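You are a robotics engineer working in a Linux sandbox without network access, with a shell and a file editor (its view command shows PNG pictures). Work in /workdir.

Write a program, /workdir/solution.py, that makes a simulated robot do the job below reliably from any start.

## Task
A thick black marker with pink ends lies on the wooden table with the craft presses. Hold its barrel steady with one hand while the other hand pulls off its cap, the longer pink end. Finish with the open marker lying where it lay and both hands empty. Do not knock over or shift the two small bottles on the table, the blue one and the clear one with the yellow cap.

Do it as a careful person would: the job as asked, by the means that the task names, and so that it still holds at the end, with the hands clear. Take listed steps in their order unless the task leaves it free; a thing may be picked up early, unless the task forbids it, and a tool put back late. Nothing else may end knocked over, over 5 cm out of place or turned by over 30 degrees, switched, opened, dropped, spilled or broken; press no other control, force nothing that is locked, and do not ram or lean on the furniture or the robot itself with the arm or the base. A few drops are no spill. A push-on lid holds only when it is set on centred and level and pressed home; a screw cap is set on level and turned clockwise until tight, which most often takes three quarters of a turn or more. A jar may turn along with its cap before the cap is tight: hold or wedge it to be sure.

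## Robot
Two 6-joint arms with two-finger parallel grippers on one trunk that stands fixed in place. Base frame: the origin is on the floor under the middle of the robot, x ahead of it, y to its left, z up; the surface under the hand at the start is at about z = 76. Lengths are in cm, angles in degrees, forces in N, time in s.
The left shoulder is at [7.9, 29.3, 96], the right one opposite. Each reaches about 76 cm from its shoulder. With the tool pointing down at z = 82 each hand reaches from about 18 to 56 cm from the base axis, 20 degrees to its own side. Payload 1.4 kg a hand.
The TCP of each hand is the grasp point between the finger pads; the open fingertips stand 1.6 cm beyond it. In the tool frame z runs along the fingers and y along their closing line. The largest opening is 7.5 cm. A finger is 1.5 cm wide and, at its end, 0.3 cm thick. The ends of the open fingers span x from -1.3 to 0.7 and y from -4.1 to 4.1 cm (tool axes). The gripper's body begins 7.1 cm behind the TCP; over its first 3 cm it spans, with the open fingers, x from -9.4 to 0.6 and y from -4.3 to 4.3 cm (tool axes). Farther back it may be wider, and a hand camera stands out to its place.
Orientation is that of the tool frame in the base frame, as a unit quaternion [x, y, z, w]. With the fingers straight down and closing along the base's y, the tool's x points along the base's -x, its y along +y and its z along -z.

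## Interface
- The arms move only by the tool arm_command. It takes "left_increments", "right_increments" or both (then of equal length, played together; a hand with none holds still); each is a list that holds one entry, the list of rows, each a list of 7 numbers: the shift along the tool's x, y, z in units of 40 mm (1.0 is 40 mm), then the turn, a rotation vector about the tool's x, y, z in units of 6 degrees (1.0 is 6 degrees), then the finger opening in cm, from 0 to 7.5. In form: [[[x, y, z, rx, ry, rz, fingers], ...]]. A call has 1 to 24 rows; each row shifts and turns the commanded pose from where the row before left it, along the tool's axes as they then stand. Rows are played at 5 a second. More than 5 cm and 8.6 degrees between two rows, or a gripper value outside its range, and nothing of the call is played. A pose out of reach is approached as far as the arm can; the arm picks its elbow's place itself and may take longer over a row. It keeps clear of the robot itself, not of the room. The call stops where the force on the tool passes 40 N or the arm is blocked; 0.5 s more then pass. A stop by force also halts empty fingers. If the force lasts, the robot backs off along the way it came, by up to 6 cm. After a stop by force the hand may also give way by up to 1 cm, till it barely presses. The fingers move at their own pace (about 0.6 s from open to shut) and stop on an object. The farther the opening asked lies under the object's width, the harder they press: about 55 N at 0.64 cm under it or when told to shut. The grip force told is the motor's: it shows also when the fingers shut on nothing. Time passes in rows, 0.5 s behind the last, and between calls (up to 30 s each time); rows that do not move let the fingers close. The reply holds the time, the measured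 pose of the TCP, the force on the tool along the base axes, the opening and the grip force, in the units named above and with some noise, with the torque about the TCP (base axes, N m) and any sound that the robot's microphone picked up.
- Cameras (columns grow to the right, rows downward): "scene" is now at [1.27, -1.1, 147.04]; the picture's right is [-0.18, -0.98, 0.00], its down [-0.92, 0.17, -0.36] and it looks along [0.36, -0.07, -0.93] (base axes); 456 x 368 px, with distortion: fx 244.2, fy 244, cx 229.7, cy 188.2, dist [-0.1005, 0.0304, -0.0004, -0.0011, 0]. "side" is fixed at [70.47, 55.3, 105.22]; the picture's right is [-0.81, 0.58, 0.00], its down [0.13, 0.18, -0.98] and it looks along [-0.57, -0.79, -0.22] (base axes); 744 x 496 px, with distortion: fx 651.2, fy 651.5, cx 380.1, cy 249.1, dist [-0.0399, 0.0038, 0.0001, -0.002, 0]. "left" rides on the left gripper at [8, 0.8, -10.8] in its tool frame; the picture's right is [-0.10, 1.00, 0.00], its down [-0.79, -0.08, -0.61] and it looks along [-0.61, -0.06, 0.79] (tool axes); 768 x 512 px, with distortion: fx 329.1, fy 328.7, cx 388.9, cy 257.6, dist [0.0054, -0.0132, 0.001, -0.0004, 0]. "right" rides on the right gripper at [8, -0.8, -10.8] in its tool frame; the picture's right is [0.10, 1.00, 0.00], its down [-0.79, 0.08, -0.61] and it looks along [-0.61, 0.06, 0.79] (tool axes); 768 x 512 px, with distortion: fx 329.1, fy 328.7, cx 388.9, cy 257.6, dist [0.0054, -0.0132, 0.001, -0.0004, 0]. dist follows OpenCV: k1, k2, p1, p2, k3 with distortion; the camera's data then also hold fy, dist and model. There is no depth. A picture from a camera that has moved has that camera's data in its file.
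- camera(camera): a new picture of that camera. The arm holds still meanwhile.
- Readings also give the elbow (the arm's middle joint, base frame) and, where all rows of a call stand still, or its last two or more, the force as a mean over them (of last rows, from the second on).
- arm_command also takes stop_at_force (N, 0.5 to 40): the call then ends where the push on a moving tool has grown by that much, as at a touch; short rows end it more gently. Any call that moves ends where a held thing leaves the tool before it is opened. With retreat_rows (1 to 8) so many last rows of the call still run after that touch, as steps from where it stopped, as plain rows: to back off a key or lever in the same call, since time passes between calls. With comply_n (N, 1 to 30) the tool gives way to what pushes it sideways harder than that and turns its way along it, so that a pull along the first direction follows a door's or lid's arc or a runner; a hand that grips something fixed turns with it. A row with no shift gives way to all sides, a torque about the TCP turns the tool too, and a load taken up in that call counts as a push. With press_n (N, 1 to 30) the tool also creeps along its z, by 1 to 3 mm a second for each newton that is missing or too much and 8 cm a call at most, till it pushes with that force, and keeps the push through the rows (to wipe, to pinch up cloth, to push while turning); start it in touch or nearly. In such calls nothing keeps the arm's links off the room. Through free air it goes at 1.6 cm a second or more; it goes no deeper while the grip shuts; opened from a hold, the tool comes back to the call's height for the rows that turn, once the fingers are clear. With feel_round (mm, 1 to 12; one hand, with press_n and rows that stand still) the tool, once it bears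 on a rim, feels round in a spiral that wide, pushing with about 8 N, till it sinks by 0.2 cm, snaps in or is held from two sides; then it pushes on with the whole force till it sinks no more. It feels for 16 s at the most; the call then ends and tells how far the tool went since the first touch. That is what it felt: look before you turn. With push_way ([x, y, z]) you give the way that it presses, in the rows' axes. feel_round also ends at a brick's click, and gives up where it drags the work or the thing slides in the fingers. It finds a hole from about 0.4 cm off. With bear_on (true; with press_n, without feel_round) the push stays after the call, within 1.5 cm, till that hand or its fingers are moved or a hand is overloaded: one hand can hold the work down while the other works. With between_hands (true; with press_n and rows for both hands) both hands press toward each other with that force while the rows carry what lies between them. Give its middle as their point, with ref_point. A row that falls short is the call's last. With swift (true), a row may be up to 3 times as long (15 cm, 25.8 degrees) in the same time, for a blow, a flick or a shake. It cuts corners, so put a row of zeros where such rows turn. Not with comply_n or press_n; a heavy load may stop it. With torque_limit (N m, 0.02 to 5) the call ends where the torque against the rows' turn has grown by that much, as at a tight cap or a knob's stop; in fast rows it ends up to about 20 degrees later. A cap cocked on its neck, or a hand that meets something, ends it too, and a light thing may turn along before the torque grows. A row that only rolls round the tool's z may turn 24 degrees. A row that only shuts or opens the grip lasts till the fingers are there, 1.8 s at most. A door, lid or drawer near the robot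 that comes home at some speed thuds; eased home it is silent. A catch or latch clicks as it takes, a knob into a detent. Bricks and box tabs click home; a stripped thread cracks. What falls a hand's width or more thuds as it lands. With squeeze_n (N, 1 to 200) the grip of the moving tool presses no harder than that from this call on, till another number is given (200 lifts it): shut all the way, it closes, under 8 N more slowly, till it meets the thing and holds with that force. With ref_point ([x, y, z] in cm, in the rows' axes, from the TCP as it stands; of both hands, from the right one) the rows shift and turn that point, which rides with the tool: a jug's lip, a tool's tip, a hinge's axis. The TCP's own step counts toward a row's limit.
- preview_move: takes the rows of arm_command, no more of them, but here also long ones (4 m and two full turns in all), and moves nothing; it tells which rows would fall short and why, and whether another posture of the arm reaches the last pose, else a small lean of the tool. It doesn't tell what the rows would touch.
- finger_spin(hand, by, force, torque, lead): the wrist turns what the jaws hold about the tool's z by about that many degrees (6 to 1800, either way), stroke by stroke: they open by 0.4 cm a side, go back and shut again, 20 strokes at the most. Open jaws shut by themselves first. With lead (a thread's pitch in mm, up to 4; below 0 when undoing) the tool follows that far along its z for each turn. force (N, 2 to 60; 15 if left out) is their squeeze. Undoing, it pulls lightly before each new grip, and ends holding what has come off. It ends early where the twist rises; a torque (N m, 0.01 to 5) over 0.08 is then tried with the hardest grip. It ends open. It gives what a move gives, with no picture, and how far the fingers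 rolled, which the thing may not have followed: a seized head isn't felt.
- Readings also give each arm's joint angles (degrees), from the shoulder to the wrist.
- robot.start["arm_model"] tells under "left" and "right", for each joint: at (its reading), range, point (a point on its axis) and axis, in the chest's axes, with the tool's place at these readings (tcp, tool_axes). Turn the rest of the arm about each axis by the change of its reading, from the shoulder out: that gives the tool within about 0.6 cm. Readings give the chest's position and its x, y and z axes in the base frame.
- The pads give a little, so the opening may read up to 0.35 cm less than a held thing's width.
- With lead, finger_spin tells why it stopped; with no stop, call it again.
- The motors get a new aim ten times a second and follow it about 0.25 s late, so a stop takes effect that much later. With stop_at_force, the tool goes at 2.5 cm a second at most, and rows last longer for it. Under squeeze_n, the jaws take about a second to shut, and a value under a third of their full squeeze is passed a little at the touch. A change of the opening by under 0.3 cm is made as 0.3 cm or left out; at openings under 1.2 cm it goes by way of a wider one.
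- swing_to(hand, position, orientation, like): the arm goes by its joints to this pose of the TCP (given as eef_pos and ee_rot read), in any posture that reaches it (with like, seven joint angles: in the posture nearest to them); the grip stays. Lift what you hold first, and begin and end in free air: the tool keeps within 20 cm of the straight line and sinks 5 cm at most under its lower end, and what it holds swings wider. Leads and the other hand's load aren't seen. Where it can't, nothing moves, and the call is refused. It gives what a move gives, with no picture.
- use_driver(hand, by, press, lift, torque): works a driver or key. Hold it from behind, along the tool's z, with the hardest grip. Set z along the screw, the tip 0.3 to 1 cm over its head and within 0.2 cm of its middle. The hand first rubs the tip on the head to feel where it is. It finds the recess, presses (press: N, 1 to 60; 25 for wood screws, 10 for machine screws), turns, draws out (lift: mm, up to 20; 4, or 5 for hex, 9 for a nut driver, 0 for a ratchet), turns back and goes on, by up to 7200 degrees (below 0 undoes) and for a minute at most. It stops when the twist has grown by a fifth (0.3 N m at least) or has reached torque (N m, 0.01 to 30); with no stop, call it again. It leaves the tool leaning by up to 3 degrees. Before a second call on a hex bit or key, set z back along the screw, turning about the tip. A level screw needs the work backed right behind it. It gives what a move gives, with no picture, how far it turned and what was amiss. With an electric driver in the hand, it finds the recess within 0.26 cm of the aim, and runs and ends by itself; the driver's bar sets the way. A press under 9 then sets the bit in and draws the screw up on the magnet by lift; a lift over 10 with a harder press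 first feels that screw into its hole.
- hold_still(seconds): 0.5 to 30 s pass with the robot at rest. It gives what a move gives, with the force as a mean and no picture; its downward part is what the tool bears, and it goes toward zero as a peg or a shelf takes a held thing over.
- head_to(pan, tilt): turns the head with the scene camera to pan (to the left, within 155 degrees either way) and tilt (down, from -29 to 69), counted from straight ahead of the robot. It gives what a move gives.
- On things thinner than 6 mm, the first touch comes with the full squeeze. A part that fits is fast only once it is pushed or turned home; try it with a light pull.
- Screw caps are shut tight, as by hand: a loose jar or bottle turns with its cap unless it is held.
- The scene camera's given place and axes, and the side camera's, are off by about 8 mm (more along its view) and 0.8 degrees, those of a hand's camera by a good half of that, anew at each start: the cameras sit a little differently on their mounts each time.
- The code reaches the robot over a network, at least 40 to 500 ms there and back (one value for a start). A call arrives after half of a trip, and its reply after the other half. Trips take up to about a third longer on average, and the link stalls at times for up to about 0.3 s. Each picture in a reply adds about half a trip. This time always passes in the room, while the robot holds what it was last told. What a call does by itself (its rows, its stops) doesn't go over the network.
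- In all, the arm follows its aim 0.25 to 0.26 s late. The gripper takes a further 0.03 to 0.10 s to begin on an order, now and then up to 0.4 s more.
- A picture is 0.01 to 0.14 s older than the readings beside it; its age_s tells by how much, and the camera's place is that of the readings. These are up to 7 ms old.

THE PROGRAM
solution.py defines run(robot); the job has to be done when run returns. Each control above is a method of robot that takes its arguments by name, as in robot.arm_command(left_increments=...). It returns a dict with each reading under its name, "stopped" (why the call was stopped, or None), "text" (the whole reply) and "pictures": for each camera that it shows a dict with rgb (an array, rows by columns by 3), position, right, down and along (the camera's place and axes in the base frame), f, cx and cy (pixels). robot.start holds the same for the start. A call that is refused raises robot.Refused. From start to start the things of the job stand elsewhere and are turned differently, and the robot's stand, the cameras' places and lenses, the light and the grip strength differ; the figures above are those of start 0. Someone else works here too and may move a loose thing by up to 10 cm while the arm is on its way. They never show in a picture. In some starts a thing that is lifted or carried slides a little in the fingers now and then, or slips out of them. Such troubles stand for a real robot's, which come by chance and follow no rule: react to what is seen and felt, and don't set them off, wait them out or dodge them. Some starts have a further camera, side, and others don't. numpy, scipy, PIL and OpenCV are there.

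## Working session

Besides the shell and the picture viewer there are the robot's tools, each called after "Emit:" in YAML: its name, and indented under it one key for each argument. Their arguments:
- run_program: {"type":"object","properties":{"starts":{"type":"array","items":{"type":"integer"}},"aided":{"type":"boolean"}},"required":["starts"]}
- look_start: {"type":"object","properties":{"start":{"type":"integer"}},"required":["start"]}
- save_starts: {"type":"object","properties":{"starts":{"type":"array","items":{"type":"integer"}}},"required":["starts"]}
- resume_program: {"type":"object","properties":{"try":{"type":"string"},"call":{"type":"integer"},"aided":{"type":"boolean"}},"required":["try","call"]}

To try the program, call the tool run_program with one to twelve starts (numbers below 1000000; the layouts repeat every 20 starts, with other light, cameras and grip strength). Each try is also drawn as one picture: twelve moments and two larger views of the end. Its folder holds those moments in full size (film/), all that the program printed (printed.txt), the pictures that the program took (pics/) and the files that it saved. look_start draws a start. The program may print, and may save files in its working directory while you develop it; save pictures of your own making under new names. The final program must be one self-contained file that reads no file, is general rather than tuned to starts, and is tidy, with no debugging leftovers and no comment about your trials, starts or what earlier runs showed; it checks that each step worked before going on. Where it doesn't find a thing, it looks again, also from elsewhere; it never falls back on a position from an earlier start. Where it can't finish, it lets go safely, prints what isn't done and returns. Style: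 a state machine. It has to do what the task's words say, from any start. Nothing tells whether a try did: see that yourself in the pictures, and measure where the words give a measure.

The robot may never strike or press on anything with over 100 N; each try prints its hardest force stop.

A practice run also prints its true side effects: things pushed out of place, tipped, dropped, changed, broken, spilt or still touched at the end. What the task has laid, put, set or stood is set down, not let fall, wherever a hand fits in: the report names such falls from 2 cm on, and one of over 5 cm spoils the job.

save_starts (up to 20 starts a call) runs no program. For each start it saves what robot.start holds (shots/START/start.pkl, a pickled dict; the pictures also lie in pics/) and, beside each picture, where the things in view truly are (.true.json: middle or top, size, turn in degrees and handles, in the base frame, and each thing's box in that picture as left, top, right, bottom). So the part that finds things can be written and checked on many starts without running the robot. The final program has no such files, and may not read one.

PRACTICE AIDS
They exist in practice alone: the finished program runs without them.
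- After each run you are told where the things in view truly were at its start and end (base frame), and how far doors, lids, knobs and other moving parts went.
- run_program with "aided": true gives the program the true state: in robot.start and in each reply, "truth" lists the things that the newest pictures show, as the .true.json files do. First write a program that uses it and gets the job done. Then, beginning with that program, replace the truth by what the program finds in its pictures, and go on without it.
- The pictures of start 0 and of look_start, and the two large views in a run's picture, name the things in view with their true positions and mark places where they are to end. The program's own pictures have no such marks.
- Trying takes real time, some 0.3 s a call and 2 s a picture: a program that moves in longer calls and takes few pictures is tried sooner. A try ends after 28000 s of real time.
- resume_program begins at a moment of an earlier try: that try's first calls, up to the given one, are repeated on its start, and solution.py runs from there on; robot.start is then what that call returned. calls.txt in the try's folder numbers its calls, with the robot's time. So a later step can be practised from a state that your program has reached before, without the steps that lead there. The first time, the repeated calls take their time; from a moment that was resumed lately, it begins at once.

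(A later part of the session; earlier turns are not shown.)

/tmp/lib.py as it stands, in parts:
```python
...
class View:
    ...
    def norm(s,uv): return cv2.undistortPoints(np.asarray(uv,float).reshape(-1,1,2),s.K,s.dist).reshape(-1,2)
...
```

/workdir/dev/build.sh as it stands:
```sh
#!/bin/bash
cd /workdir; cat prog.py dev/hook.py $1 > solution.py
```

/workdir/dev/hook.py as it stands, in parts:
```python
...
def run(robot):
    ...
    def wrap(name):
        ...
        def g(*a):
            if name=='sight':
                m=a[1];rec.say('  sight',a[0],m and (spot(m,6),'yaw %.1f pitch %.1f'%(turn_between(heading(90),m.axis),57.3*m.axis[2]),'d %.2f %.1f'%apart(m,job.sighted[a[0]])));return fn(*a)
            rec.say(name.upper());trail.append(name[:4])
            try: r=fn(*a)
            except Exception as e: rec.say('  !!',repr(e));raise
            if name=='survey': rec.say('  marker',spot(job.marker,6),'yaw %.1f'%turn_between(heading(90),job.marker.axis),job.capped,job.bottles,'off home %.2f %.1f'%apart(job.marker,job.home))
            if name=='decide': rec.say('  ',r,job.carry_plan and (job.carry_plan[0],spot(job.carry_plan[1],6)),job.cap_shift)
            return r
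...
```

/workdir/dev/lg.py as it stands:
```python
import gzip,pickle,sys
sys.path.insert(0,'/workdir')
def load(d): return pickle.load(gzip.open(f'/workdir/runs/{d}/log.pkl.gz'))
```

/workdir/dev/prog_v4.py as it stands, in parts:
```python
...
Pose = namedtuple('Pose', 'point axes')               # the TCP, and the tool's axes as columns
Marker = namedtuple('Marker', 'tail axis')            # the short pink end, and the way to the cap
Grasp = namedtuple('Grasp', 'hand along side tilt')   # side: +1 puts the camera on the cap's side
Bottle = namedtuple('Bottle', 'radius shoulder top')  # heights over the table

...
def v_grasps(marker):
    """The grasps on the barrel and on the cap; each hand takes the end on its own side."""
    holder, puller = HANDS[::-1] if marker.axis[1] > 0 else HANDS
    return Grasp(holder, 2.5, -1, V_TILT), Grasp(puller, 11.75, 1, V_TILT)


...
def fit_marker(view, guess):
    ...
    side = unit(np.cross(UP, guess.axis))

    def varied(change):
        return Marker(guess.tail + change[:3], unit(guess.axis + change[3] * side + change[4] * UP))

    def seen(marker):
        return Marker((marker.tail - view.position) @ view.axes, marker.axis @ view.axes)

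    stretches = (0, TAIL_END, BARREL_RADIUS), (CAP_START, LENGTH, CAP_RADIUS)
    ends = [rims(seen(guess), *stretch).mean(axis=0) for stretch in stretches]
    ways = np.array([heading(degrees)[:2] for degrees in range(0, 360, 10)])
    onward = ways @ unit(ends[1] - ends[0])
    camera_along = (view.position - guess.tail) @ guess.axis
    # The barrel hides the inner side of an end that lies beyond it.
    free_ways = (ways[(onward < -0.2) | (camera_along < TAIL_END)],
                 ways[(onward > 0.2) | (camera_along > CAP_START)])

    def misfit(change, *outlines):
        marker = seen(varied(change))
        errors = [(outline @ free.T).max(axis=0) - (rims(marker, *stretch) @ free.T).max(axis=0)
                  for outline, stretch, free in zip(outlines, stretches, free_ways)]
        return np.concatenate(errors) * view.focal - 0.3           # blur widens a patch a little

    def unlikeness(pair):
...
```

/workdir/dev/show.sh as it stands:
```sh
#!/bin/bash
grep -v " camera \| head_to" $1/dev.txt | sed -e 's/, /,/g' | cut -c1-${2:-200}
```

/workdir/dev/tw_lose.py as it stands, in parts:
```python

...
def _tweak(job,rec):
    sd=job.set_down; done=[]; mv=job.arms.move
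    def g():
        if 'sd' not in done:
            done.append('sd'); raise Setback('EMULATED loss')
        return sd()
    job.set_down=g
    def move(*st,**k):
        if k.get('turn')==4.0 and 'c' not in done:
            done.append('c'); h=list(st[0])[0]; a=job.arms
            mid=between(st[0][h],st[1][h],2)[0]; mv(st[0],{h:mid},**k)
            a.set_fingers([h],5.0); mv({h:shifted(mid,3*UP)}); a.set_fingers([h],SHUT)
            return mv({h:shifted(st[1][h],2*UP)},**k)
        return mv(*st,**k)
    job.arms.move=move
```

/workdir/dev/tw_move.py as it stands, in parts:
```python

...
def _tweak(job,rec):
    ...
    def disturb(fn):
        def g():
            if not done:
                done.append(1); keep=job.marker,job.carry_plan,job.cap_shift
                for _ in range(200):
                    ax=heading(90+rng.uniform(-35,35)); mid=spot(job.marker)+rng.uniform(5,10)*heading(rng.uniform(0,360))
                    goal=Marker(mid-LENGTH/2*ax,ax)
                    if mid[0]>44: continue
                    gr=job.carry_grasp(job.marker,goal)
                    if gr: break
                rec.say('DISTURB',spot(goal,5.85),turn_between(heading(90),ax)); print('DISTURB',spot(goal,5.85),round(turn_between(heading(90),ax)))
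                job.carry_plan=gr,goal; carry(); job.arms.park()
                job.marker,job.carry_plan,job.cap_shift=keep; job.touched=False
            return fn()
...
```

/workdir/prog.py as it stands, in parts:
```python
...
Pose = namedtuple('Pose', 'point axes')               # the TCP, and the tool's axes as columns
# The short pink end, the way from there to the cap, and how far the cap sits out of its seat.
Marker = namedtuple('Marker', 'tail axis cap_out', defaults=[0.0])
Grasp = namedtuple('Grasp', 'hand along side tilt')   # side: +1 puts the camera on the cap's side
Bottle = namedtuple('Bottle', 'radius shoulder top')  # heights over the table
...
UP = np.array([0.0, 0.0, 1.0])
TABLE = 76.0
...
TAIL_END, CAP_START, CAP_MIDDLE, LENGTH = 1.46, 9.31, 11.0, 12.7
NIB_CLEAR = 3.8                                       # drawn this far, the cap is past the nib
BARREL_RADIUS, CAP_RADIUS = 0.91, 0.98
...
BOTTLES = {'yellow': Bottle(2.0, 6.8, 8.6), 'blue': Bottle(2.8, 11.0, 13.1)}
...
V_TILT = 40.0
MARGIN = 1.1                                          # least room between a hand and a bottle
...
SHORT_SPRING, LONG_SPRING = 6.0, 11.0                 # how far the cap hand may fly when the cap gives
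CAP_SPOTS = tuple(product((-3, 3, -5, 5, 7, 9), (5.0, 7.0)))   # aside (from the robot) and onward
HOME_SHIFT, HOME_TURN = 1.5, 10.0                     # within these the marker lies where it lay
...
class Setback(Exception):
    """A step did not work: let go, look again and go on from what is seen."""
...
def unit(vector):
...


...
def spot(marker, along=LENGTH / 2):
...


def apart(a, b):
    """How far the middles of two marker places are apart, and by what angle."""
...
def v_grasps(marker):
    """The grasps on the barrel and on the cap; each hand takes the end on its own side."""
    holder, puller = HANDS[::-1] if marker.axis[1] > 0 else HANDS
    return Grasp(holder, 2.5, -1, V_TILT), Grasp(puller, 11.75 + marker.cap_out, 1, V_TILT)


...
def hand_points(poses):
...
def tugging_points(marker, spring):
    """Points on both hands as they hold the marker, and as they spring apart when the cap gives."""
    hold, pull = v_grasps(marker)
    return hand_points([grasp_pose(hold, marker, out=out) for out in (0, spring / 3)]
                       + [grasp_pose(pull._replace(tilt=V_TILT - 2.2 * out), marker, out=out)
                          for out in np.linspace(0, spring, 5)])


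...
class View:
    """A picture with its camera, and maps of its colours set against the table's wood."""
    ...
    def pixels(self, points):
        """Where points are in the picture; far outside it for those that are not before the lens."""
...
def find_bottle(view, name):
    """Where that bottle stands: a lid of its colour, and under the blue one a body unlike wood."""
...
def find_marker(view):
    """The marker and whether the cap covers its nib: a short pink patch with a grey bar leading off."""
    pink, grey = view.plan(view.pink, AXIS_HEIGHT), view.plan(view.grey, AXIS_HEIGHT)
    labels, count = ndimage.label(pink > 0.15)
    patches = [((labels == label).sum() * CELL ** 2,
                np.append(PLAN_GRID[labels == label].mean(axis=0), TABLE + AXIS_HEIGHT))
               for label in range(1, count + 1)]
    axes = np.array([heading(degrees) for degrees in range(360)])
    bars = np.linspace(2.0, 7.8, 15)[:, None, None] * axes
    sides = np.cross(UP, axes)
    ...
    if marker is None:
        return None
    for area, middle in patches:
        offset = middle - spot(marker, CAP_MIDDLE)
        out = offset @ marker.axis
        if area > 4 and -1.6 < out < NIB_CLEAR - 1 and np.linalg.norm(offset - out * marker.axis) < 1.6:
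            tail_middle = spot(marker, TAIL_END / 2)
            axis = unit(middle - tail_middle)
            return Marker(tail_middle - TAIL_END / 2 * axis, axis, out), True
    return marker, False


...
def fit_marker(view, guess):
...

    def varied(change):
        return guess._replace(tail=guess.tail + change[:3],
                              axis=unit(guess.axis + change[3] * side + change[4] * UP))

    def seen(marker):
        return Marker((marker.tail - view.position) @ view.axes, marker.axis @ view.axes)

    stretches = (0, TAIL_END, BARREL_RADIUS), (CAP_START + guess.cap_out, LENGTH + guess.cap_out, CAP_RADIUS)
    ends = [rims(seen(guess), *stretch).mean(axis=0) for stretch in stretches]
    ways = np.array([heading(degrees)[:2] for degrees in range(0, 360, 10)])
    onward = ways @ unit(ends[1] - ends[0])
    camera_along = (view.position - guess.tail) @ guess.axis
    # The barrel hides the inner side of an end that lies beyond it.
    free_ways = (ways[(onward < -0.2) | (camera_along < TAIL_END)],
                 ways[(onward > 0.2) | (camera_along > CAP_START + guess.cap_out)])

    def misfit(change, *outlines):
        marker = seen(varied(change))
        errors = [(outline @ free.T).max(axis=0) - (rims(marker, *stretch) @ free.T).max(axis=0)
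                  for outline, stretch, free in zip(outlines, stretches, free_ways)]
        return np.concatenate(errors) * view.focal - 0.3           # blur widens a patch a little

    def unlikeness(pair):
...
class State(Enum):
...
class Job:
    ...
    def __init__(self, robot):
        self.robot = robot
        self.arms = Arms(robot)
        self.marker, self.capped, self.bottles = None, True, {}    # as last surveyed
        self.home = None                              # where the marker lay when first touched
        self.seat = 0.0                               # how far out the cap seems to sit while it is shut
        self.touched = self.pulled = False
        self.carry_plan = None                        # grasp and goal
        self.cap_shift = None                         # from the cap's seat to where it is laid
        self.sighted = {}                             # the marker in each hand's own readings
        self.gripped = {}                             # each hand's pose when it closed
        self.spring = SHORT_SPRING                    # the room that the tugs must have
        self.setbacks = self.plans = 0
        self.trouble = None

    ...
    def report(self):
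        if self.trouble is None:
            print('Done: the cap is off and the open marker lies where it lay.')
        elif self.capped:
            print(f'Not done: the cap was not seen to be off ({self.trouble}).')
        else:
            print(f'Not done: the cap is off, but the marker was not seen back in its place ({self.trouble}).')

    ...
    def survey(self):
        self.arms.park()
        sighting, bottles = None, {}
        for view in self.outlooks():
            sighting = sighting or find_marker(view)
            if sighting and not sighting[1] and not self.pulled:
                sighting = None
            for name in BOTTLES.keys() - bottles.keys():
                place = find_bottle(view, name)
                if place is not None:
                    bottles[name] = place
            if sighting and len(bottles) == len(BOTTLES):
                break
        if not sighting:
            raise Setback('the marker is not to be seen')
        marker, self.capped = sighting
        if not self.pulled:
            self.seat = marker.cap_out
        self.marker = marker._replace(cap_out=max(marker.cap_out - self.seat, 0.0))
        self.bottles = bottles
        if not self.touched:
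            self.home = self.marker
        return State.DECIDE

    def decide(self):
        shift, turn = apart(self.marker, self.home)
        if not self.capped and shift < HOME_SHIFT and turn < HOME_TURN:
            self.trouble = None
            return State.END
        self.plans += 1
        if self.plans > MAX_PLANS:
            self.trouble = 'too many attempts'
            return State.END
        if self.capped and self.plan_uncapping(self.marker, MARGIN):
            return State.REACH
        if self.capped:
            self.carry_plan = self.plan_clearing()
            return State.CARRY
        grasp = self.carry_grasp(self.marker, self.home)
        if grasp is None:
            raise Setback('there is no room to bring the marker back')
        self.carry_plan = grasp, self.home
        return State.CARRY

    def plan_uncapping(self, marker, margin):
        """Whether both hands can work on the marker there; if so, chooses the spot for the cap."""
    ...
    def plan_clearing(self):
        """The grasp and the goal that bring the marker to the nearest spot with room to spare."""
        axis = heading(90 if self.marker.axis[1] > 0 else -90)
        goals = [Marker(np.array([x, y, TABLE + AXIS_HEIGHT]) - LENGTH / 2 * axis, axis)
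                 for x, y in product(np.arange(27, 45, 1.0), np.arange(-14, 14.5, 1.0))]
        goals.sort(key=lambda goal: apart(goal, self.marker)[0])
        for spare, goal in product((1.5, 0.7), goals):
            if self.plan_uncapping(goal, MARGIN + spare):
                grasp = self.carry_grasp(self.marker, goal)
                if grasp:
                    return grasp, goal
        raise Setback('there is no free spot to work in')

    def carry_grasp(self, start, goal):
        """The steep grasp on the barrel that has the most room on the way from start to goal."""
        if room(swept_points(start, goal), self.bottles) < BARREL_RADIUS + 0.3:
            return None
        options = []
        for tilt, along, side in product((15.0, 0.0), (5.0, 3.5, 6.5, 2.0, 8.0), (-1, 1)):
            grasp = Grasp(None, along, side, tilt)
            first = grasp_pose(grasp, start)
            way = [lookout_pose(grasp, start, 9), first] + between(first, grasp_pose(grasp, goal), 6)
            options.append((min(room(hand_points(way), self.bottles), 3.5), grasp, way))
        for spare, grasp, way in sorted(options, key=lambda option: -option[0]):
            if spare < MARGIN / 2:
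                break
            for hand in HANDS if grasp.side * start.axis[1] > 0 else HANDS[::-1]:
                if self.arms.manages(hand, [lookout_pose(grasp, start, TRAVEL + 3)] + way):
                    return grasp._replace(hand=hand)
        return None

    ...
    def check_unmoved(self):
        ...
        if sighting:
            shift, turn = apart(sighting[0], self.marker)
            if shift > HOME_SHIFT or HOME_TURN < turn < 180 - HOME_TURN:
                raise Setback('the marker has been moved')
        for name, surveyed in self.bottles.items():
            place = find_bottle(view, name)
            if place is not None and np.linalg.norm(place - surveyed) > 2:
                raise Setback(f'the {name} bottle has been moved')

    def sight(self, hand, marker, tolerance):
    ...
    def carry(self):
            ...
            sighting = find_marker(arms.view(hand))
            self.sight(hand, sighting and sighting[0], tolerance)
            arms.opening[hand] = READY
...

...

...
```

```bash
cd /workdir && for s in 57 54 72; do echo == $s; tail -1 runs/018_start$s/dev.txt | sed 's/.*TRAIL//'; dev/show.sh runs/018_start$s 400 | grep -B1 "^SURVEY" | grep -o "art \[.*" ; grep "  marker\|State\." runs/018_start$s/dev.txt | sed 's/{.*}//' | cut -c1-120; done
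```

```text
== 57
 cali surv deci reac grip pull reco surv deci carr reco surv deci carr surv deci carr surv deci carr surv deci carr surv deci carr surv deci
art [33.0,1.1,77.0]/180/90
art [32.7,1.1,76.9]/-180/90 cap[33.1,7.7,77.0]/178/88
art [32.1,0.6,76.9]/179/90 cap[32.9,7.6,77.0]/171/88
art [31.6,0.0,76.9]/-179/90 cap[32.9,7.9,77.0]/168/88
art [31.3,-0.1,76.9]/-174/90 cap[32.9,7.9,77.0]/168/88
art [32.9,0.9,76.9]/179/90 cap[34.1,8.1,77.0]/-170/88
art [31.7,-0.1,76.9]/-179/90 cap[34.5,8.2,77.0]/-156/88
art [32.6,0.7,76.9]/-178/90 cap[34.5,8.2,77.0]/-156/88
  marker [34.23  0.48 76.95] yaw -0.2 True  off home 0.00 0.0
   State.REACH None [-2.98  5.01  0.  ]
  marker [34.09  0.47 76.95] yaw -1.9 True  off home 0.13 1.7
   State.CARRY (Grasp(hand='right', along=5.0, side=-1, tilt=15.0), array([33.  , -0.35, 76.95])) [-3.  5.  0.]
  marker [33.59 -0.01 76.95] yaw -4.2 True  off home 0.79 4.0
   State.CARRY (Grasp(hand='right', along=5.0, side=-1, tilt=15.0), array([33.  , -0.35, 76.95])) [-3.  5.  0.]
  marker [33.38 -0.59 76.95] yaw -5.8 True  off home 1.34 5.5
   State.CARRY (Grasp(hand='right', along=5.0, side=-1, tilt=15.0), array([33.  , -0.35, 76.95])) [-3.  5.  0.]
  marker [32.56 -0.72 76.95] yaw 6.0 False  off home 2.08 6.2
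   State.CARRY (Grasp(hand='right', along=5.0, side=-1, tilt=15.0), array([34.23,  0.48, 76.95])) [-3.  5.  0.]
  marker [34.56  0.28 76.95] yaw -6.0 True  off home 0.42 5.8
   State.CARRY (Grasp(hand='right', along=5.0, side=-1, tilt=15.0), array([33.  , -0.35, 76.95])) [-3.  5.  0.]
  marker [33.03 -0.69 76.95] yaw -1.0 False  off home 1.67 0.8
   State.CARRY (Grasp(hand='right', along=5.0, side=-1, tilt=15.0), array([34.23,  0.48, 76.95])) [-3.  5.  0.]
  marker [33.93  0.14 76.95] yaw 1.0 False  off home 0.45 1.2
   State.END (Grasp(hand='right', along=5.0, side=-1, tilt=15.0), array([34.23,  0.48, 76.95])) [-3.  5.  0.]
== 54
 cali surv deci reac grip pull reco surv deci
art [33.0,1.1,77.0]/180/90
art [33.2,0.2,76.9]/178/90 cap[33.5,8.9,77.0]/-177/88
  marker [33.46  1.25 76.95] yaw 0.9 True  off home 0.00 0.0
   State.REACH None [-3.08  4.95  0.  ]
  marker [33.61  0.38 76.95] yaw -1.0 False  off home 0.89 1.9
   State.END None [-3.08  4.95  0.  ]
== 72
 cali surv deci carr reco surv deci reac grip pull reco surv deci carr surv deci reac grip pull set_ surv deci carr surv deci
art [33.0,6.1,77.0]/180/90
art [32.6,6.0,77.0]/180/89 cap[32.6,11.1,77.1]/180/89
art [32.8,6.1,76.9]/179/90 cap[32.5,12.3,77.0]/-177/88
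art [30.7,6.9,76.9]/-179/90 cap[30.6,12.2,77.0]/178/88
art [30.7,6.9,76.9]/-179/90 cap[27.7,17.0,77.0]/-179/90
art [33.2,6.4,76.9]/179/90 cap[27.7,17.0,77.0]/-179/90
  marker [34.31  8.67 76.95] yaw -0.1 True  off home 0.00 0.0
   State.CARRY (Grasp(hand='right', along=5.0, side=-1, tilt=15.0), array([32.  ,  9.65, 76.95])) [-3.  5.  0.]
  marker [33.76  8.61 76.95] yaw -1.3 True  off home 0.55 1.2
   State.REACH (Grasp(hand='right', along=5.0, side=-1, tilt=15.0), array([32.  ,  9.65, 76.95])) [-2.89  5.07  0.  ]
  marker [33.88  8.7  76.95] yaw 1.0 True  off home 0.44 1.1
   State.CARRY (Grasp(hand='left', along=5.0, side=1, tilt=15.0), array([32.  ,  9.65, 76.95])) [-3.  5.  0.]
  marker [31.92  9.5  76.95] yaw 0.7 True  off home 2.53 0.8
   State.REACH (Grasp(hand='left', along=5.0, side=1, tilt=15.0), array([32.  ,  9.65, 76.95])) [-3.06  4.96  0.  ]
  marker [31.97  9.47 76.95] yaw 1.0 False  off home 2.48 1.1
   State.CARRY (Grasp(hand='left', along=5.0, side=1, tilt=15.0), array([34.31,  8.67, 76.95])) [-3.06  4.96  0.  ]
  marker [34.39  8.97 76.95] yaw -1.0 False  off home 0.31 0.9
   State.END (Grasp(hand='left', along=5.0, side=1, tilt=15.0), array([34.31,  8.67, 76.95])) [-3.06  4.96  0.  ]
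```

```bash
cd /workdir && python3 - <<'EOF'
s=open('prog.py').read()
def rep(a,b):
    global s
    assert s.count(a)==1,(s.count(a),a)
    s=s.replace(a,b)
rep("""    hold, pull = v_grasps(marker)
    return hand_points([grasp""","""    hold, pull = v_grasps(marker._replace(cap_out=0.0))
    return hand_points([grasp""")
open('prog.py','w').write(s)
EOF
sed -i "s/done=\[\]; mv/done=['c']; mv/" dev/tw_lose.py; sed -i "s/job.capped,job.bottles/job.capped,'out %.2f'%job.marker.cap_out,job.bottles/" dev/hook.py; dev/build.sh dev/tw_lose.py
```

```text
(no output)
```

Emit:
run_program:
  starts: [57,42,49]
  aided: true

```text
start 57: the program ran to its end; ended at 203 s after 116 calls; force stops 0; side effects: none; picture: runs/019_start57/film.png
truly, at the start (base frame, cm): art marker middle [33.0, 1.1, 77.0], turned 180.0 degrees; ink refill bottle middle [44.3, -24.2, 82.4], turned 3.0 degrees; sample bottle middle [39.0, 20.0, 80.1], turned 180.0 degrees; lid middle [44.3, -24.2, 88.3], turned 3.0 degrees; lid middle [39.0, 20.0, 83.8], turned 180.0 degrees; marker cap middle [33.0, 6.2, 77.0], turned 180.0 degrees; carded strawberry bag middle [55.0, -19.5, 76.2], turned -91.0 degrees; cat postcard middle [55.0, -5.0, 76.0], turned 179.0 degrees; carded bear bag middle [55.0, -32.0, 76.2], turned -92.0 degrees; heart badge middle [50.5, -46.5, 76.3], turned 161.0 degrees; mushroom postcard middle [55.0, 7.5, 76.0], turned -180.0 degrees; gift tag middle [52.0, 21.0, 76.0], turned -94.0 degrees; fish badge middle [59.0, -46.5, 76.3], turned 155.0 degrees; stamp card middle [52.0, 33.0, 76.0], turned -89.0 degrees; mushroom badge middle [50.5, -55.0, 76.3], turned 151.0 degrees
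truly, at the end (base frame, cm): art marker middle [31.9, 0.3, 76.9], turned -180.0 degrees; ink refill bottle middle [44.3, -24.2, 82.4], turned 3.0 degrees; sample bottle middle [39.0, 20.0, 80.1], turned 180.0 degrees; red ink pad middle [51.0, 48.0, 76.7], turned -90.0 degrees; heart badge middle [50.5, -46.5, 76.3], turned 161.0 degrees; mushroom badge middle [50.5, -55.0, 76.3], turned 151.0 degrees; lid middle [44.3, -24.2, 88.3], turned 3.0 degrees; lid middle [39.0, 20.0, 83.8], turned 180.0 degrees; stamp card middle [52.0, 33.0, 76.0], turned -89.0 degrees; fish badge middle [59.0, -46.5, 76.3], turned 155.0 degrees; finished work tray middle [35.0, -77.0, 77.7], turned -90.0 degrees; cat badge middle [59.0, -55.0, 76.3], turned -166.0 degrees; pencil middle [58.0, 59.0, 76.3], turned 178.0 degrees; thank you stamp middle [62.0, 48.0, 79.7], turned -90.0 degrees; pencil middle [58.0, 62.6, 76.3], turned -178.0 degrees; carded bear bag middle [55.0, -32.0, 76.2], turned -92.0 degrees
SET_DOWN: EMULATED loss
REACH: the left hand does not see the marker
REACH: the left hand does not see the marker
REACH: the left hand does not see the marker
REACH: the left hand does not see the marker
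REACH: the left hand does not see the marker
Not done: the cap was not seen to be off (the left hand does not see the marker).

start 42: the program ran to its end; ended at 69 s after 50 calls; force stops 0; side effects: none; picture: runs/019_start42/film.png
truly, at the start (base frame, cm): art marker middle [33.0, 1.1, 77.0], turned 180.0 degrees; ink refill bottle middle [36.4, -26.4, 82.4], turned 101.0 degrees; sample bottle middle [39.0, 20.0, 80.1], turned 180.0 degrees; lid middle [39.0, 20.0, 83.8], turned 180.0 degrees; lid middle [36.4, -26.4, 88.3], turned 101.0 degrees; marker cap middle [33.0, 6.2, 77.0], turned 180.0 degrees; gift tag middle [52.0, 21.0, 76.0], turned -94.0 degrees; mushroom postcard middle [55.0, 7.5, 76.0], turned -180.0 degrees; carded strawberry bag middle [55.0, -19.5, 76.2], turned -91.0 degrees; cat postcard middle [55.0, -5.0, 76.0], turned 179.0 degrees; stamp card middle [52.0, 33.0, 76.0], turned -89.0 degrees; carded bear bag middle [55.0, -32.0, 76.2], turned -92.0 degrees; gift tag middle [63.0, 21.0, 76.0], turned -85.0 degrees; stamp card middle [63.0, 33.0, 76.0], turned -93.0 degrees; heart badge middle [50.5, -46.5, 76.3], turned 161.0 degrees; red ink pad middle [51.0, 48.0, 76.7], turned -90.0 degrees
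truly, at the end (base frame, cm): art marker middle [32.9, 0.5, 76.9], turned 178.0 degrees; ink refill bottle middle [36.4, -26.4, 82.4], turned 101.0 degrees; sample bottle middle [39.0, 20.0, 80.1], turned 180.0 degrees; lid middle [36.4, -26.4, 88.3], turned 101.0 degrees; red ink pad middle [51.0, 48.0, 76.7], turned -90.0 degrees; heart badge middle [50.5, -46.5, 76.3], turned 161.0 degrees; mushroom badge middle [50.5, -55.0, 76.3], turned 151.0 degrees; lid middle [39.0, 20.0, 83.8], turned 180.0 degrees; cloud sticker pack middle [31.0, 76.6, 76.9], turned -90.0 degrees; stamp card middle [52.0, 33.0, 76.0], turned -89.0 degrees; finished work tray middle [35.0, -77.0, 77.7], turned -90.0 degrees; fish badge middle [59.0, -46.5, 76.3], turned 155.0 degrees; pencil middle [58.0, 59.0, 76.3], turned 178.0 degrees; cat badge middle [59.0, -55.0, 76.3], turned -166.0 degrees; thank you stamp middle [62.0, 48.0, 79.7], turned -90.0 degrees; pencil middle [58.0, 62.6, 76.3], turned -178.0 degrees
SET_DOWN: EMULATED loss
Done: the cap is off and the open marker lies where it lay.

start 49: the program ran to its end; ended at 98 s after 83 calls; force stops 0; side effects: none; picture: runs/019_start49/film.png
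truly, at the start (base frame, cm): art marker middle [33.0, 1.1, 77.0], turned 180.0 degrees; ink refill bottle middle [37.6, -42.6, 82.4], turned 111.0 degrees; sample bottle middle [39.0, 20.0, 80.1], turned 180.0 degrees; lid middle [39.0, 20.0, 83.8], turned 180.0 degrees; marker cap middle [33.0, 6.2, 77.0], turned 180.0 degrees; gift tag middle [52.0, 21.0, 76.0], turned -94.0 degrees; mushroom postcard middle [55.0, 7.5, 76.0], turned -180.0 degrees; lid middle [37.6, -42.6, 88.3], turned 111.0 degrees; stamp card middle [52.0, 33.0, 76.0], turned -89.0 degrees; gift tag middle [63.0, 21.0, 76.0], turned -85.0 degrees; cat postcard middle [55.0, -5.0, 76.0], turned 179.0 degrees; carded strawberry bag middle [55.0, -19.5, 76.2], turned -91.0 degrees; carded bear bag middle [55.0, -32.0, 76.2], turned -92.0 degrees; stamp card middle [63.0, 33.0, 76.0], turned -93.0 degrees; red ink pad middle [51.0, 48.0, 76.7], turned -90.0 degrees; heart badge middle [50.5, -46.5, 76.3], turned 161.0 degrees
truly, at the end (base frame, cm): art marker middle [32.6, 1.1, 76.9], turned 179.0 degrees; ink refill bottle middle [37.6, -42.6, 82.4], turned 111.0 degrees; sample bottle middle [39.0, 20.0, 80.1], turned 180.0 degrees; lid middle [37.6, -42.6, 88.3], turned 111.0 degrees; heart badge middle [50.5, -46.5, 76.3], turned 161.0 degrees; mushroom badge middle [50.5, -55.0, 76.3], turned 151.0 degrees; red ink pad middle [51.0, 48.0, 76.7], turned -90.0 degrees; cloud sticker pack middle [31.0, 76.6, 76.9], turned -90.0 degrees; fish badge middle [59.0, -46.5, 76.3], turned 155.0 degrees; cat badge middle [59.0, -55.0, 76.3], turned -166.0 degrees; stamp card middle [52.0, 33.0, 76.0], turned -89.0 degrees; lid middle [39.0, 20.0, 83.8], turned 180.0 degrees; finished work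 tray middle [35.0, -77.0, 77.7], turned -90.0 degrees; pencil middle [58.0, 59.0, 76.3], turned 178.0 degrees; carded bear bag middle [55.0, -32.0, 76.2], turned -92.0 degrees; pencil middle [58.0, 62.6, 76.3], turned -178.0 degrees
SET_DOWN: EMULATED loss
CARRY: the blue bottle has been moved
CARRY: the blue bottle has been moved
CARRY: the blue bottle has been moved
CARRY: the blue bottle has been moved
CARRY: the blue bottle has been moved
Not done: the cap was not seen to be off (the blue bottle has been moved).
```

```bash
cd /workdir && for s in 57 42 49; do echo == $s; dev/show.sh runs/019_start$s 400 | grep -B1 "^SURVEY" | grep -o "art \[.*" | uniq ; grep "  marker\|State\.\|sight" runs/019_start$s/dev.txt | sed 's/array//g' | cut -c1-150 | sed -n '1,2p;9,14p'; done; cat > dev/u8.py <<'EOF'
import sys; sys.path.insert(0,'/workdir'); sys.path.insert(0,'/workdir/dev')
from prog import *
from lg import *
from PIL import Image
L=load('019_start49'); ims=[]
for i,(n,kw,r) in enumerate(L):
    if n=='camera' and kw['camera']=='scene' and len(ims)<4:
        v=View(r['pictures']['scene']); b=find_bottle(v,'blue'); print(i,b); im=r['pictures']['scene']['rgb'].copy()
        if b is not None: cv2.circle(im,tuple(v.pixels(np.r_[b,TABLE+12.3]).astype(int).tolist()),10,(255,0,0))
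        ims.append(im)
Image.fromarray(np.hstack([ims[2],ims[3]])).resize((1368,552)).save('dev/o.png')
EOF
python3 dev/u8.py
```

```text
== 57
art [33.0,1.1,77.0]/180/90
art [32.7,1.1,76.9]/180/90 cap[33.0,7.0,77.0]/176/88
art [31.9,0.3,76.9]/-180/90 cap[32.3,7.4,77.0]/172/90
  marker [34.26  0.47 76.95] yaw -0.1 True out 0.00 {'yellow': ([40.2, 19. ]), 'blue': ([ 45.2, -24.4])} off home 0.00 0.0
   State.REACH None [-2.99  5.01  0.  ]
  marker [34.01  0.51 76.95] yaw -2.4 True out 0.77 {'yellow': ([40.2, 19. ]), 'blue': ([ 45.2, -24.4])} off home 0.24 2.3
   State.CARRY (Grasp(hand='right', along=5.0, side=-1, tilt=15.0), ([33.  , -0.35, 76.95])) [-3.  5.  0.]
  sight right (([32.4 ,  1.41, 76.95]), 'yaw -1.2 pitch 0.0', 'd 1.85 1.2')
  sight right (([32.59,  1.46, 76.95]), 'yaw -1.2 pitch 0.0', 'd 0.20 0.1')
  marker [33.27 -0.27 76.95] yaw -1.9 True out 1.88 {'yellow': ([40.2, 19. ]), 'blue': ([ 45.2, -24.4])} off home 1.23 1.8
   State.REACH (Grasp(hand='right', along=5.0, side=-1, tilt=15.0), ([33.  , -0.35, 76.95])) [-2.83  5.1   0.  ]
== 42
art [33.0,1.1,77.0]/180/90
art [32.9,0.5,76.9]/178/90 cap[33.1,9.4,77.0]/-176/88
  marker [33.61 -0.21 76.95] yaw 0.1 True out 0.00 {'blue': ([ 37.2, -27.8]), 'yellow': ([39.6, 18.8])} off home 0.00 0.0
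   State.REACH None [-3.01  5.    0.  ]
  marker [33.58 -0.73 76.95] yaw -3.0 False out 0.00 {'blue': ([ 37.2, -27.8]), 'yellow': ([39.4, 18.8])} off home 0.52 3.1
   State.END None [-3.01  5.    0.  ]
== 49
art [33.0,1.1,77.0]/180/90
art [32.6,1.1,76.9]/179/90 cap[33.2,7.6,77.0]/174/88
  marker [34.08  1.57 76.95] yaw -0.0 True out 0.00 {'yellow': ([40.2, 20.6]), 'blue': ([ 38.4, -42.4])} off home 0.00 0.0
   State.REACH None [-3.  5.  0.]
  marker [33.88  1.55 76.95] yaw -3.3 True out 1.46 {'yellow': ([40.2, 20.6]), 'blue': ([ 38.4, -42.4])} off home 0.19 3.2
   State.CARRY (Grasp(hand='right', along=5.0, side=-1, tilt=15.0), ([33.  ,  0.65, 76.95])) [-3.  5.  0.]
  marker [33.87  1.55 76.95] yaw -3.2 True out 1.49 {'yellow': ([40.2, 20.6]), 'blue': ([ 38.4, -42.4])} off home 0.19 3.1
   State.CARRY (Grasp(hand='right', along=5.0, side=-1, tilt=15.0), ([33.  ,  0.65, 76.95])) [-3.  5.  0.]
  marker [33.88  1.55 76.95] yaw -3.3 True out 1.49 {'yellow': ([40.2, 20.6]), 'blue': ([ 38.4, -42.4])} off home 0.18 3.3
   State.CARRY (Grasp(hand='right', along=5.0, side=-1, tilt=15.0), ([33.  ,  0.65, 76.95])) [-3.  5.  0.]
9 [ 38.4 -42.4]
13 [ 38.4 -42.4]
45 [ 38.4 -42.4]
50 [50.6  8.8]
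```

View /workdir/dev/o.png

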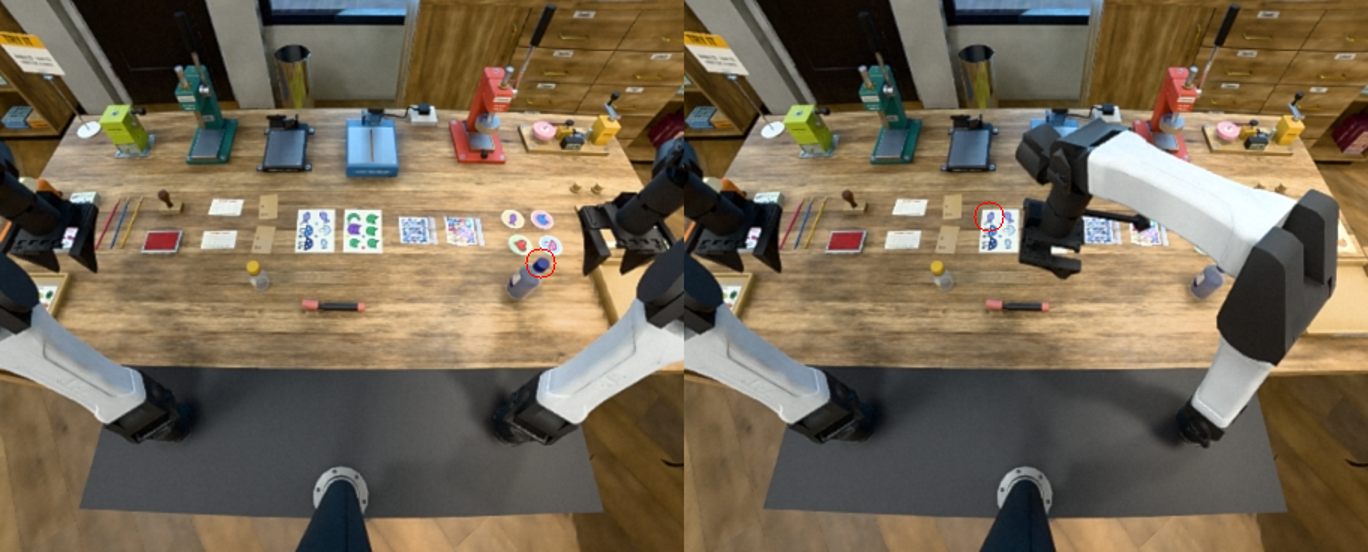

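```bash
cd /workdir && python3 - <<'EOF'
s=open('prog.py').read()
def rep(a,b):
    global s
    assert s.count(a)==1,(s.count(a),a)
    s=s.replace(a,b)
rep("""# The short pink end, the way from there to the cap, and how far the cap sits out of its seat.
Marker = namedtuple('Marker', 'tail axis cap_out', defaults=[0.0])
""","""Marker = namedtuple('Marker', 'tail axis')            # the short pink end, and the way to the cap
Sighting = namedtuple('Sighting', 'marker cap_out')   # how far out the cap sits; None once it is off
""")
rep("Grasp(puller, 11.75 + marker.cap_out, 1, V_TILT)","Grasp(puller, 11.75, 1, V_TILT)")
rep("v_grasps(marker._replace(cap_out=0.0))","v_grasps(marker)")
rep("""            return Marker(tail_middle - TAIL_END / 2 * axis, axis, out), True
    return marker, False
""","""            return Sighting(Marker(tail_middle - TAIL_END / 2 * axis, axis), out)
    return Sighting(marker, None)
""")
rep('''"""The marker and whether the cap covers its nib: a short pink patch with a grey bar leading off."""''',
'''"""The marker is a short pink patch with a narrow grey bar leading off, its cap a longer patch."""''')
rep("""        return guess._replace(tail=guess.tail + change[:3],
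                              axis=unit(guess.axis + change[3] * side + change[4] * UP))
""","""        return Marker(guess.tail + change[:3], unit(guess.axis + change[3] * side + change[4] * UP))
""")
rep("(CAP_START + guess.cap_out, LENGTH + guess.cap_out, CAP_RADIUS)","(CAP_START, LENGTH, CAP_RADIUS)")
rep("(camera_along > CAP_START + guess.cap_out)","(camera_along > CAP_START)")
rep("""        self.marker, self.capped, self.bottles = None, True, {}    # as last surveyed
""","""        self.marker, self.cap_out, self.bottles = None, 0.0, {}    # as last surveyed
        self.watched = set(BOTTLES)                   # the bottles that have not yet seemed moved
""")
rep("""        elif self.capped:
""","""        elif self.cap_out is not None:
""")
rep("""            if sighting and not sighting[1] and not self.pulled:
""","""            if sighting and sighting.cap_out is None and not self.pulled:
""")
rep("""        marker, self.capped = sighting
        if not self.pulled:
            self.seat = marker.cap_out
        self.marker = marker._replace(cap_out=max(marker.cap_out - self.seat, 0.0))
        self.bottles = bottles
""","""        (self.marker, self.cap_out), self.bottles = sighting, bottles
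        if not self.pulled:
            self.seat = self.cap_out
""")
rep("""        if not self.capped and shift < HOME_SHIFT and turn < HOME_TURN:
""","""        if self.cap_out is None and shift < HOME_SHIFT and turn < HOME_TURN:
""")
rep("""        if self.capped and self.plan_uncapping(self.marker, MARGIN):
            return State.REACH
        if self.capped:
            self.carry_plan = self.plan_clearing()
            return State.CARRY
        grasp = self.carry_grasp(self.marker, self.home)
        if grasp is None:
            raise Setback('there is no room to bring the marker back')
        self.carry_plan = grasp, self.home
        return State.CARRY
""","""        if self.cap_out is None:
            self.carry_plan = self.plan_carry(self.home, BARREL_GRIPS)
        elif self.cap_out > self.seat + 0.6:          # the cap is loose, but still over the nib
            goal = Marker(spot(self.marker, NIB_CLEAR + 1.5 - self.cap_out), self.marker.axis)
            self.carry_plan = self.plan_carry(goal, [(CAP_MIDDLE + self.cap_out, 1)])
        elif self.plan_uncapping(self.marker, MARGIN):
            return State.REACH
        else:
            self.carry_plan = self.plan_clearing()
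        if self.carry_plan is None:
            raise Setback('the bottles leave no room to work in')
        return State.CARRY
""")
rep("""        for spare, goal in product((1.5, 0.7), goals):
            if self.plan_uncapping(goal, MARGIN + spare):
                grasp = self.carry_grasp(self.marker, goal)
                if grasp:
                    return grasp, goal
        raise Setback('there is no free spot to work in')

    def carry_grasp(self, start, goal):
        \"\"\"The steep grasp on the barrel that has the most room on the way from start to goal.\"\"\"
        if room""","""        for spare, goal in product((1.5, 0.7), goals):
            plan = self.plan_uncapping(goal, MARGIN + spare) and self.plan_carry(goal, BARREL_GRIPS)
            if plan:
                return plan
        return None

    def plan_carry(self, goal, grips):
        \"\"\"The steep grasp that has the most room on the way to the goal, and that goal.\"\"\"
        start = self.marker
        if room""")
rep("""        for tilt, along, side in product((15.0, 0.0), (5.0, 3.5, 6.5, 2.0, 8.0), (-1, 1)):
""","""        for tilt, (along, side) in product((15.0, 0.0), grips):
""")
rep("""                    return grasp._replace(hand=hand)
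""","""                    return grasp._replace(hand=hand), goal
""")
rep("""CAP_SPOTS = tuple""","""BARREL_GRIPS = tuple(product((5.0, 3.5, 6.5, 2.0, 8.0), (-1, 1)))   # for carrying: along and side
CAP_SPOTS = tuple""")
rep("apart(sighting[0], self.marker)","apart(sighting.marker, self.marker)")
rep("""        for name, surveyed in self.bottles.items():
            place = find_bottle(view, name)
            if place is not None and np.linalg.norm(place - surveyed) > 2:
                raise Setback(f'the {name} bottle has been moved')
""","""        for name in self.watched & self.bottles.keys():
            place = find_bottle(view, name)
            if place is not None and 2 < np.linalg.norm(place - self.bottles[name]) < 13:
                self.watched.remove(name)             # with an arm before it, it may only seem so
                raise Setback(f'the {name} bottle seems to have been moved')
""")
rep("sighting and sighting[0], tolerance","sighting and sighting.marker, tolerance")
open('prog.py','w').write(s)
h=open('dev/hook.py').read().replace("job.capped,'out %.2f'%job.marker.cap_out,","job.cap_out and 'out %.2f'%job.cap_out,")
open('dev/hook.py','w').write(h)
t=open('dev/tw_move.py').read().replace("gr=job.carry_grasp(job.marker,goal)","gr=job.plan_carry(goal,BARREL_GRIPS)").replace("job.carry_plan=gr,goal;","job.carry_plan=gr;")
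open('dev/tw_move.py','w').write(t)
EOF
grep -n "capped\|carry_grasp" prog.py; dev/build.sh dev/tw_lose.py
```

```text
314:    """The capped marker near the guess, fitted in space to how far its pink ends reach in each way."""
```

Emit:
run_program:
  starts: [57,49]
  aided: true

```text
start 57: the program ran to its end; ended at 118 s after 67 calls; force stops 0; side effects: none; picture: runs/020_start57/film.png
truly, at the start (base frame, cm): art marker middle [33.0, 1.1, 77.0], turned 180.0 degrees; ink refill bottle middle [44.3, -24.2, 82.4], turned 3.0 degrees; sample bottle middle [39.0, 20.0, 80.1], turned 180.0 degrees; lid middle [44.3, -24.2, 88.3], turned 3.0 degrees; lid middle [39.0, 20.0, 83.8], turned 180.0 degrees; marker cap middle [33.0, 6.2, 77.0], turned 180.0 degrees; carded strawberry bag middle [55.0, -19.5, 76.2], turned -91.0 degrees; cat postcard middle [55.0, -5.0, 76.0], turned 179.0 degrees; carded bear bag middle [55.0, -32.0, 76.2], turned -92.0 degrees; heart badge middle [50.5, -46.5, 76.3], turned 161.0 degrees; mushroom postcard middle [55.0, 7.5, 76.0], turned -180.0 degrees; gift tag middle [52.0, 21.0, 76.0], turned -94.0 degrees; fish badge middle [59.0, -46.5, 76.3], turned 155.0 degrees; stamp card middle [52.0, 33.0, 76.0], turned -89.0 degrees; mushroom badge middle [50.5, -55.0, 76.3], turned 151.0 degrees
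truly, at the end (base frame, cm): art marker middle [33.4, 1.1, 76.9], turned 179.0 degrees; ink refill bottle middle [44.3, -24.2, 82.4], turned 3.0 degrees; sample bottle middle [39.0, 20.0, 80.1], turned 180.0 degrees; red ink pad middle [51.0, 48.0, 76.7], turned -90.0 degrees; heart badge middle [50.5, -46.5, 76.3], turned 161.0 degrees; mushroom badge middle [50.5, -55.0, 76.3], turned 151.0 degrees; lid middle [44.3, -24.2, 88.3], turned 3.0 degrees; lid middle [39.0, 20.0, 83.8], turned 180.0 degrees; stamp card middle [52.0, 33.0, 76.0], turned -89.0 degrees; finished work tray middle [35.0, -77.0, 77.7], turned -90.0 degrees; pencil middle [58.0, 59.0, 76.3], turned 178.0 degrees; fish badge middle [59.0, -46.5, 76.3], turned 155.0 degrees; cat badge middle [59.0, -55.0, 76.3], turned -166.0 degrees; thank you stamp middle [62.0, 48.0, 79.7], turned -90.0 degrees; pencil middle [58.0, 62.6, 76.3], turned -178.0 degrees; carded bear bag middle [55.0, -32.0, 76.2], turned -92.0 degrees
SET_DOWN: EMULATED loss
Done: the cap is off and the open marker lies where it lay.

start 49: the program ran to its end; ended at 82 s after 67 calls; force stops 0; side effects: none; picture: runs/020_start49/film.png
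truly, at the start (base frame, cm): art marker middle [33.0, 1.1, 77.0], turned 180.0 degrees; ink refill bottle middle [37.6, -42.6, 82.4], turned 111.0 degrees; sample bottle middle [39.0, 20.0, 80.1], turned 180.0 degrees; lid middle [39.0, 20.0, 83.8], turned 180.0 degrees; marker cap middle [33.0, 6.2, 77.0], turned 180.0 degrees; gift tag middle [52.0, 21.0, 76.0], turned -94.0 degrees; mushroom postcard middle [55.0, 7.5, 76.0], turned -180.0 degrees; lid middle [37.6, -42.6, 88.3], turned 111.0 degrees; stamp card middle [52.0, 33.0, 76.0], turned -89.0 degrees; gift tag middle [63.0, 21.0, 76.0], turned -85.0 degrees; cat postcard middle [55.0, -5.0, 76.0], turned 179.0 degrees; carded strawberry bag middle [55.0, -19.5, 76.2], turned -91.0 degrees; carded bear bag middle [55.0, -32.0, 76.2], turned -92.0 degrees; stamp card middle [63.0, 33.0, 76.0], turned -93.0 degrees; red ink pad middle [51.0, 48.0, 76.7], turned -90.0 degrees; heart badge middle [50.5, -46.5, 76.3], turned 161.0 degrees
truly, at the end (base frame, cm): art marker middle [32.6, 1.1, 76.9], turned -180.0 degrees; ink refill bottle middle [37.6, -42.6, 82.4], turned 111.0 degrees; sample bottle middle [39.0, 20.0, 80.1], turned 180.0 degrees; lid middle [37.6, -42.6, 88.3], turned 111.0 degrees; heart badge middle [50.5, -46.5, 76.3], turned 161.0 degrees; red ink pad middle [51.0, 48.0, 76.7], turned -90.0 degrees; mushroom badge middle [50.5, -55.0, 76.3], turned 151.0 degrees; cloud sticker pack middle [31.0, 76.6, 76.9], turned -90.0 degrees; lid middle [39.0, 20.0, 83.8], turned 180.0 degrees; finished work tray middle [35.0, -77.0, 77.7], turned -90.0 degrees; stamp card middle [52.0, 33.0, 76.0], turned -89.0 degrees; fish badge middle [59.0, -46.5, 76.3], turned 155.0 degrees; pencil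 middle [58.0, 59.0, 76.3], turned 178.0 degrees; cat badge middle [59.0, -55.0, 76.3], turned -166.0 degrees; pencil middle [58.0, 62.6, 76.3], turned -178.0 degrees; thank you stamp middle [62.0, 48.0, 79.7], turned -90.0 degrees
SET_DOWN: EMULATED loss
Done: the cap is off and the open marker lies where it lay.
```

```bash
cd /workdir && for s in 57 49; do echo == $s; dev/show.sh runs/020_start$s 400 | grep -B1 "^SURVEY" | grep -o "art \[.*" | uniq ; grep "  marker\|State\.\|sight" runs/020_start$s/dev.txt | sed 's/array//g; s/{.*}//' | cut -c1-130 | sed -n '9,16p'; done; cp prog.py dev/prog_v5.py; dev/build.sh
```

```text
== 57
art [33.0,1.1,77.0]/180/90
art [33.4,1.1,76.9]/179/90 cap[33.3,7.4,77.0]/-178/88
art [33.4,1.1,76.9]/179/90 cap[33.7,11.6,77.0]/179/88
  marker [34.5   0.48 76.95] yaw 0.2 out 1.07  off home 0.25 0.3
   State.CARRY (Grasp(hand='left', along=np.float64(12.070274128458752), side=1, tilt=0.0), ([34.49,  4.71, 76.95])) [-2.99  5.01 
  sight left (([33.74, -0.23, 76.95]), 'yaw -0.7 pitch 0.0', 'd 1.04 0.9')
  sight left (([33.33, -0.56, 76.95]), 'yaw -1.3 pitch 0.0', 'd 0.53 0.6')
  marker [34.66  0.48 76.95] yaw -2.0 None  off home 0.42 1.9
   State.END (Grasp(hand='left', along=np.float64(12.070274128458752), side=1, tilt=0.0), ([34.49,  4.71, 76.95])) [-2.99  5.01  0
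== 49
art [33.0,1.1,77.0]/180/90
art [32.6,1.1,76.9]/-180/90 cap[33.0,7.9,77.0]/177/88
art [32.6,1.1,76.9]/-180/90 cap[33.1,11.2,77.0]/178/88
  marker [33.85  1.56 76.95] yaw -1.8 out 1.85  off home 0.23 1.8
   State.CARRY (Grasp(hand='left', along=np.float64(12.847646303043819), side=1, tilt=0.0), ([33.96,  5.01, 76.95])) [-3.  5.  0.]
  sight left (([32.35,  2.27, 76.95]), 'yaw -2.7 pitch 0.0', 'd 1.66 1.0')
  sight left (([32.57,  1.87, 76.95]), 'yaw -3.1 pitch 0.0', 'd 0.46 0.3')
  marker [33.77  1.57 76.95] yaw -1.0 None  off home 0.31 1.0
   State.END (Grasp(hand='left', along=np.float64(12.847646303043819), side=1, tilt=0.0), ([33.96,  5.01, 76.95])) [-3.  5.  0.]
```

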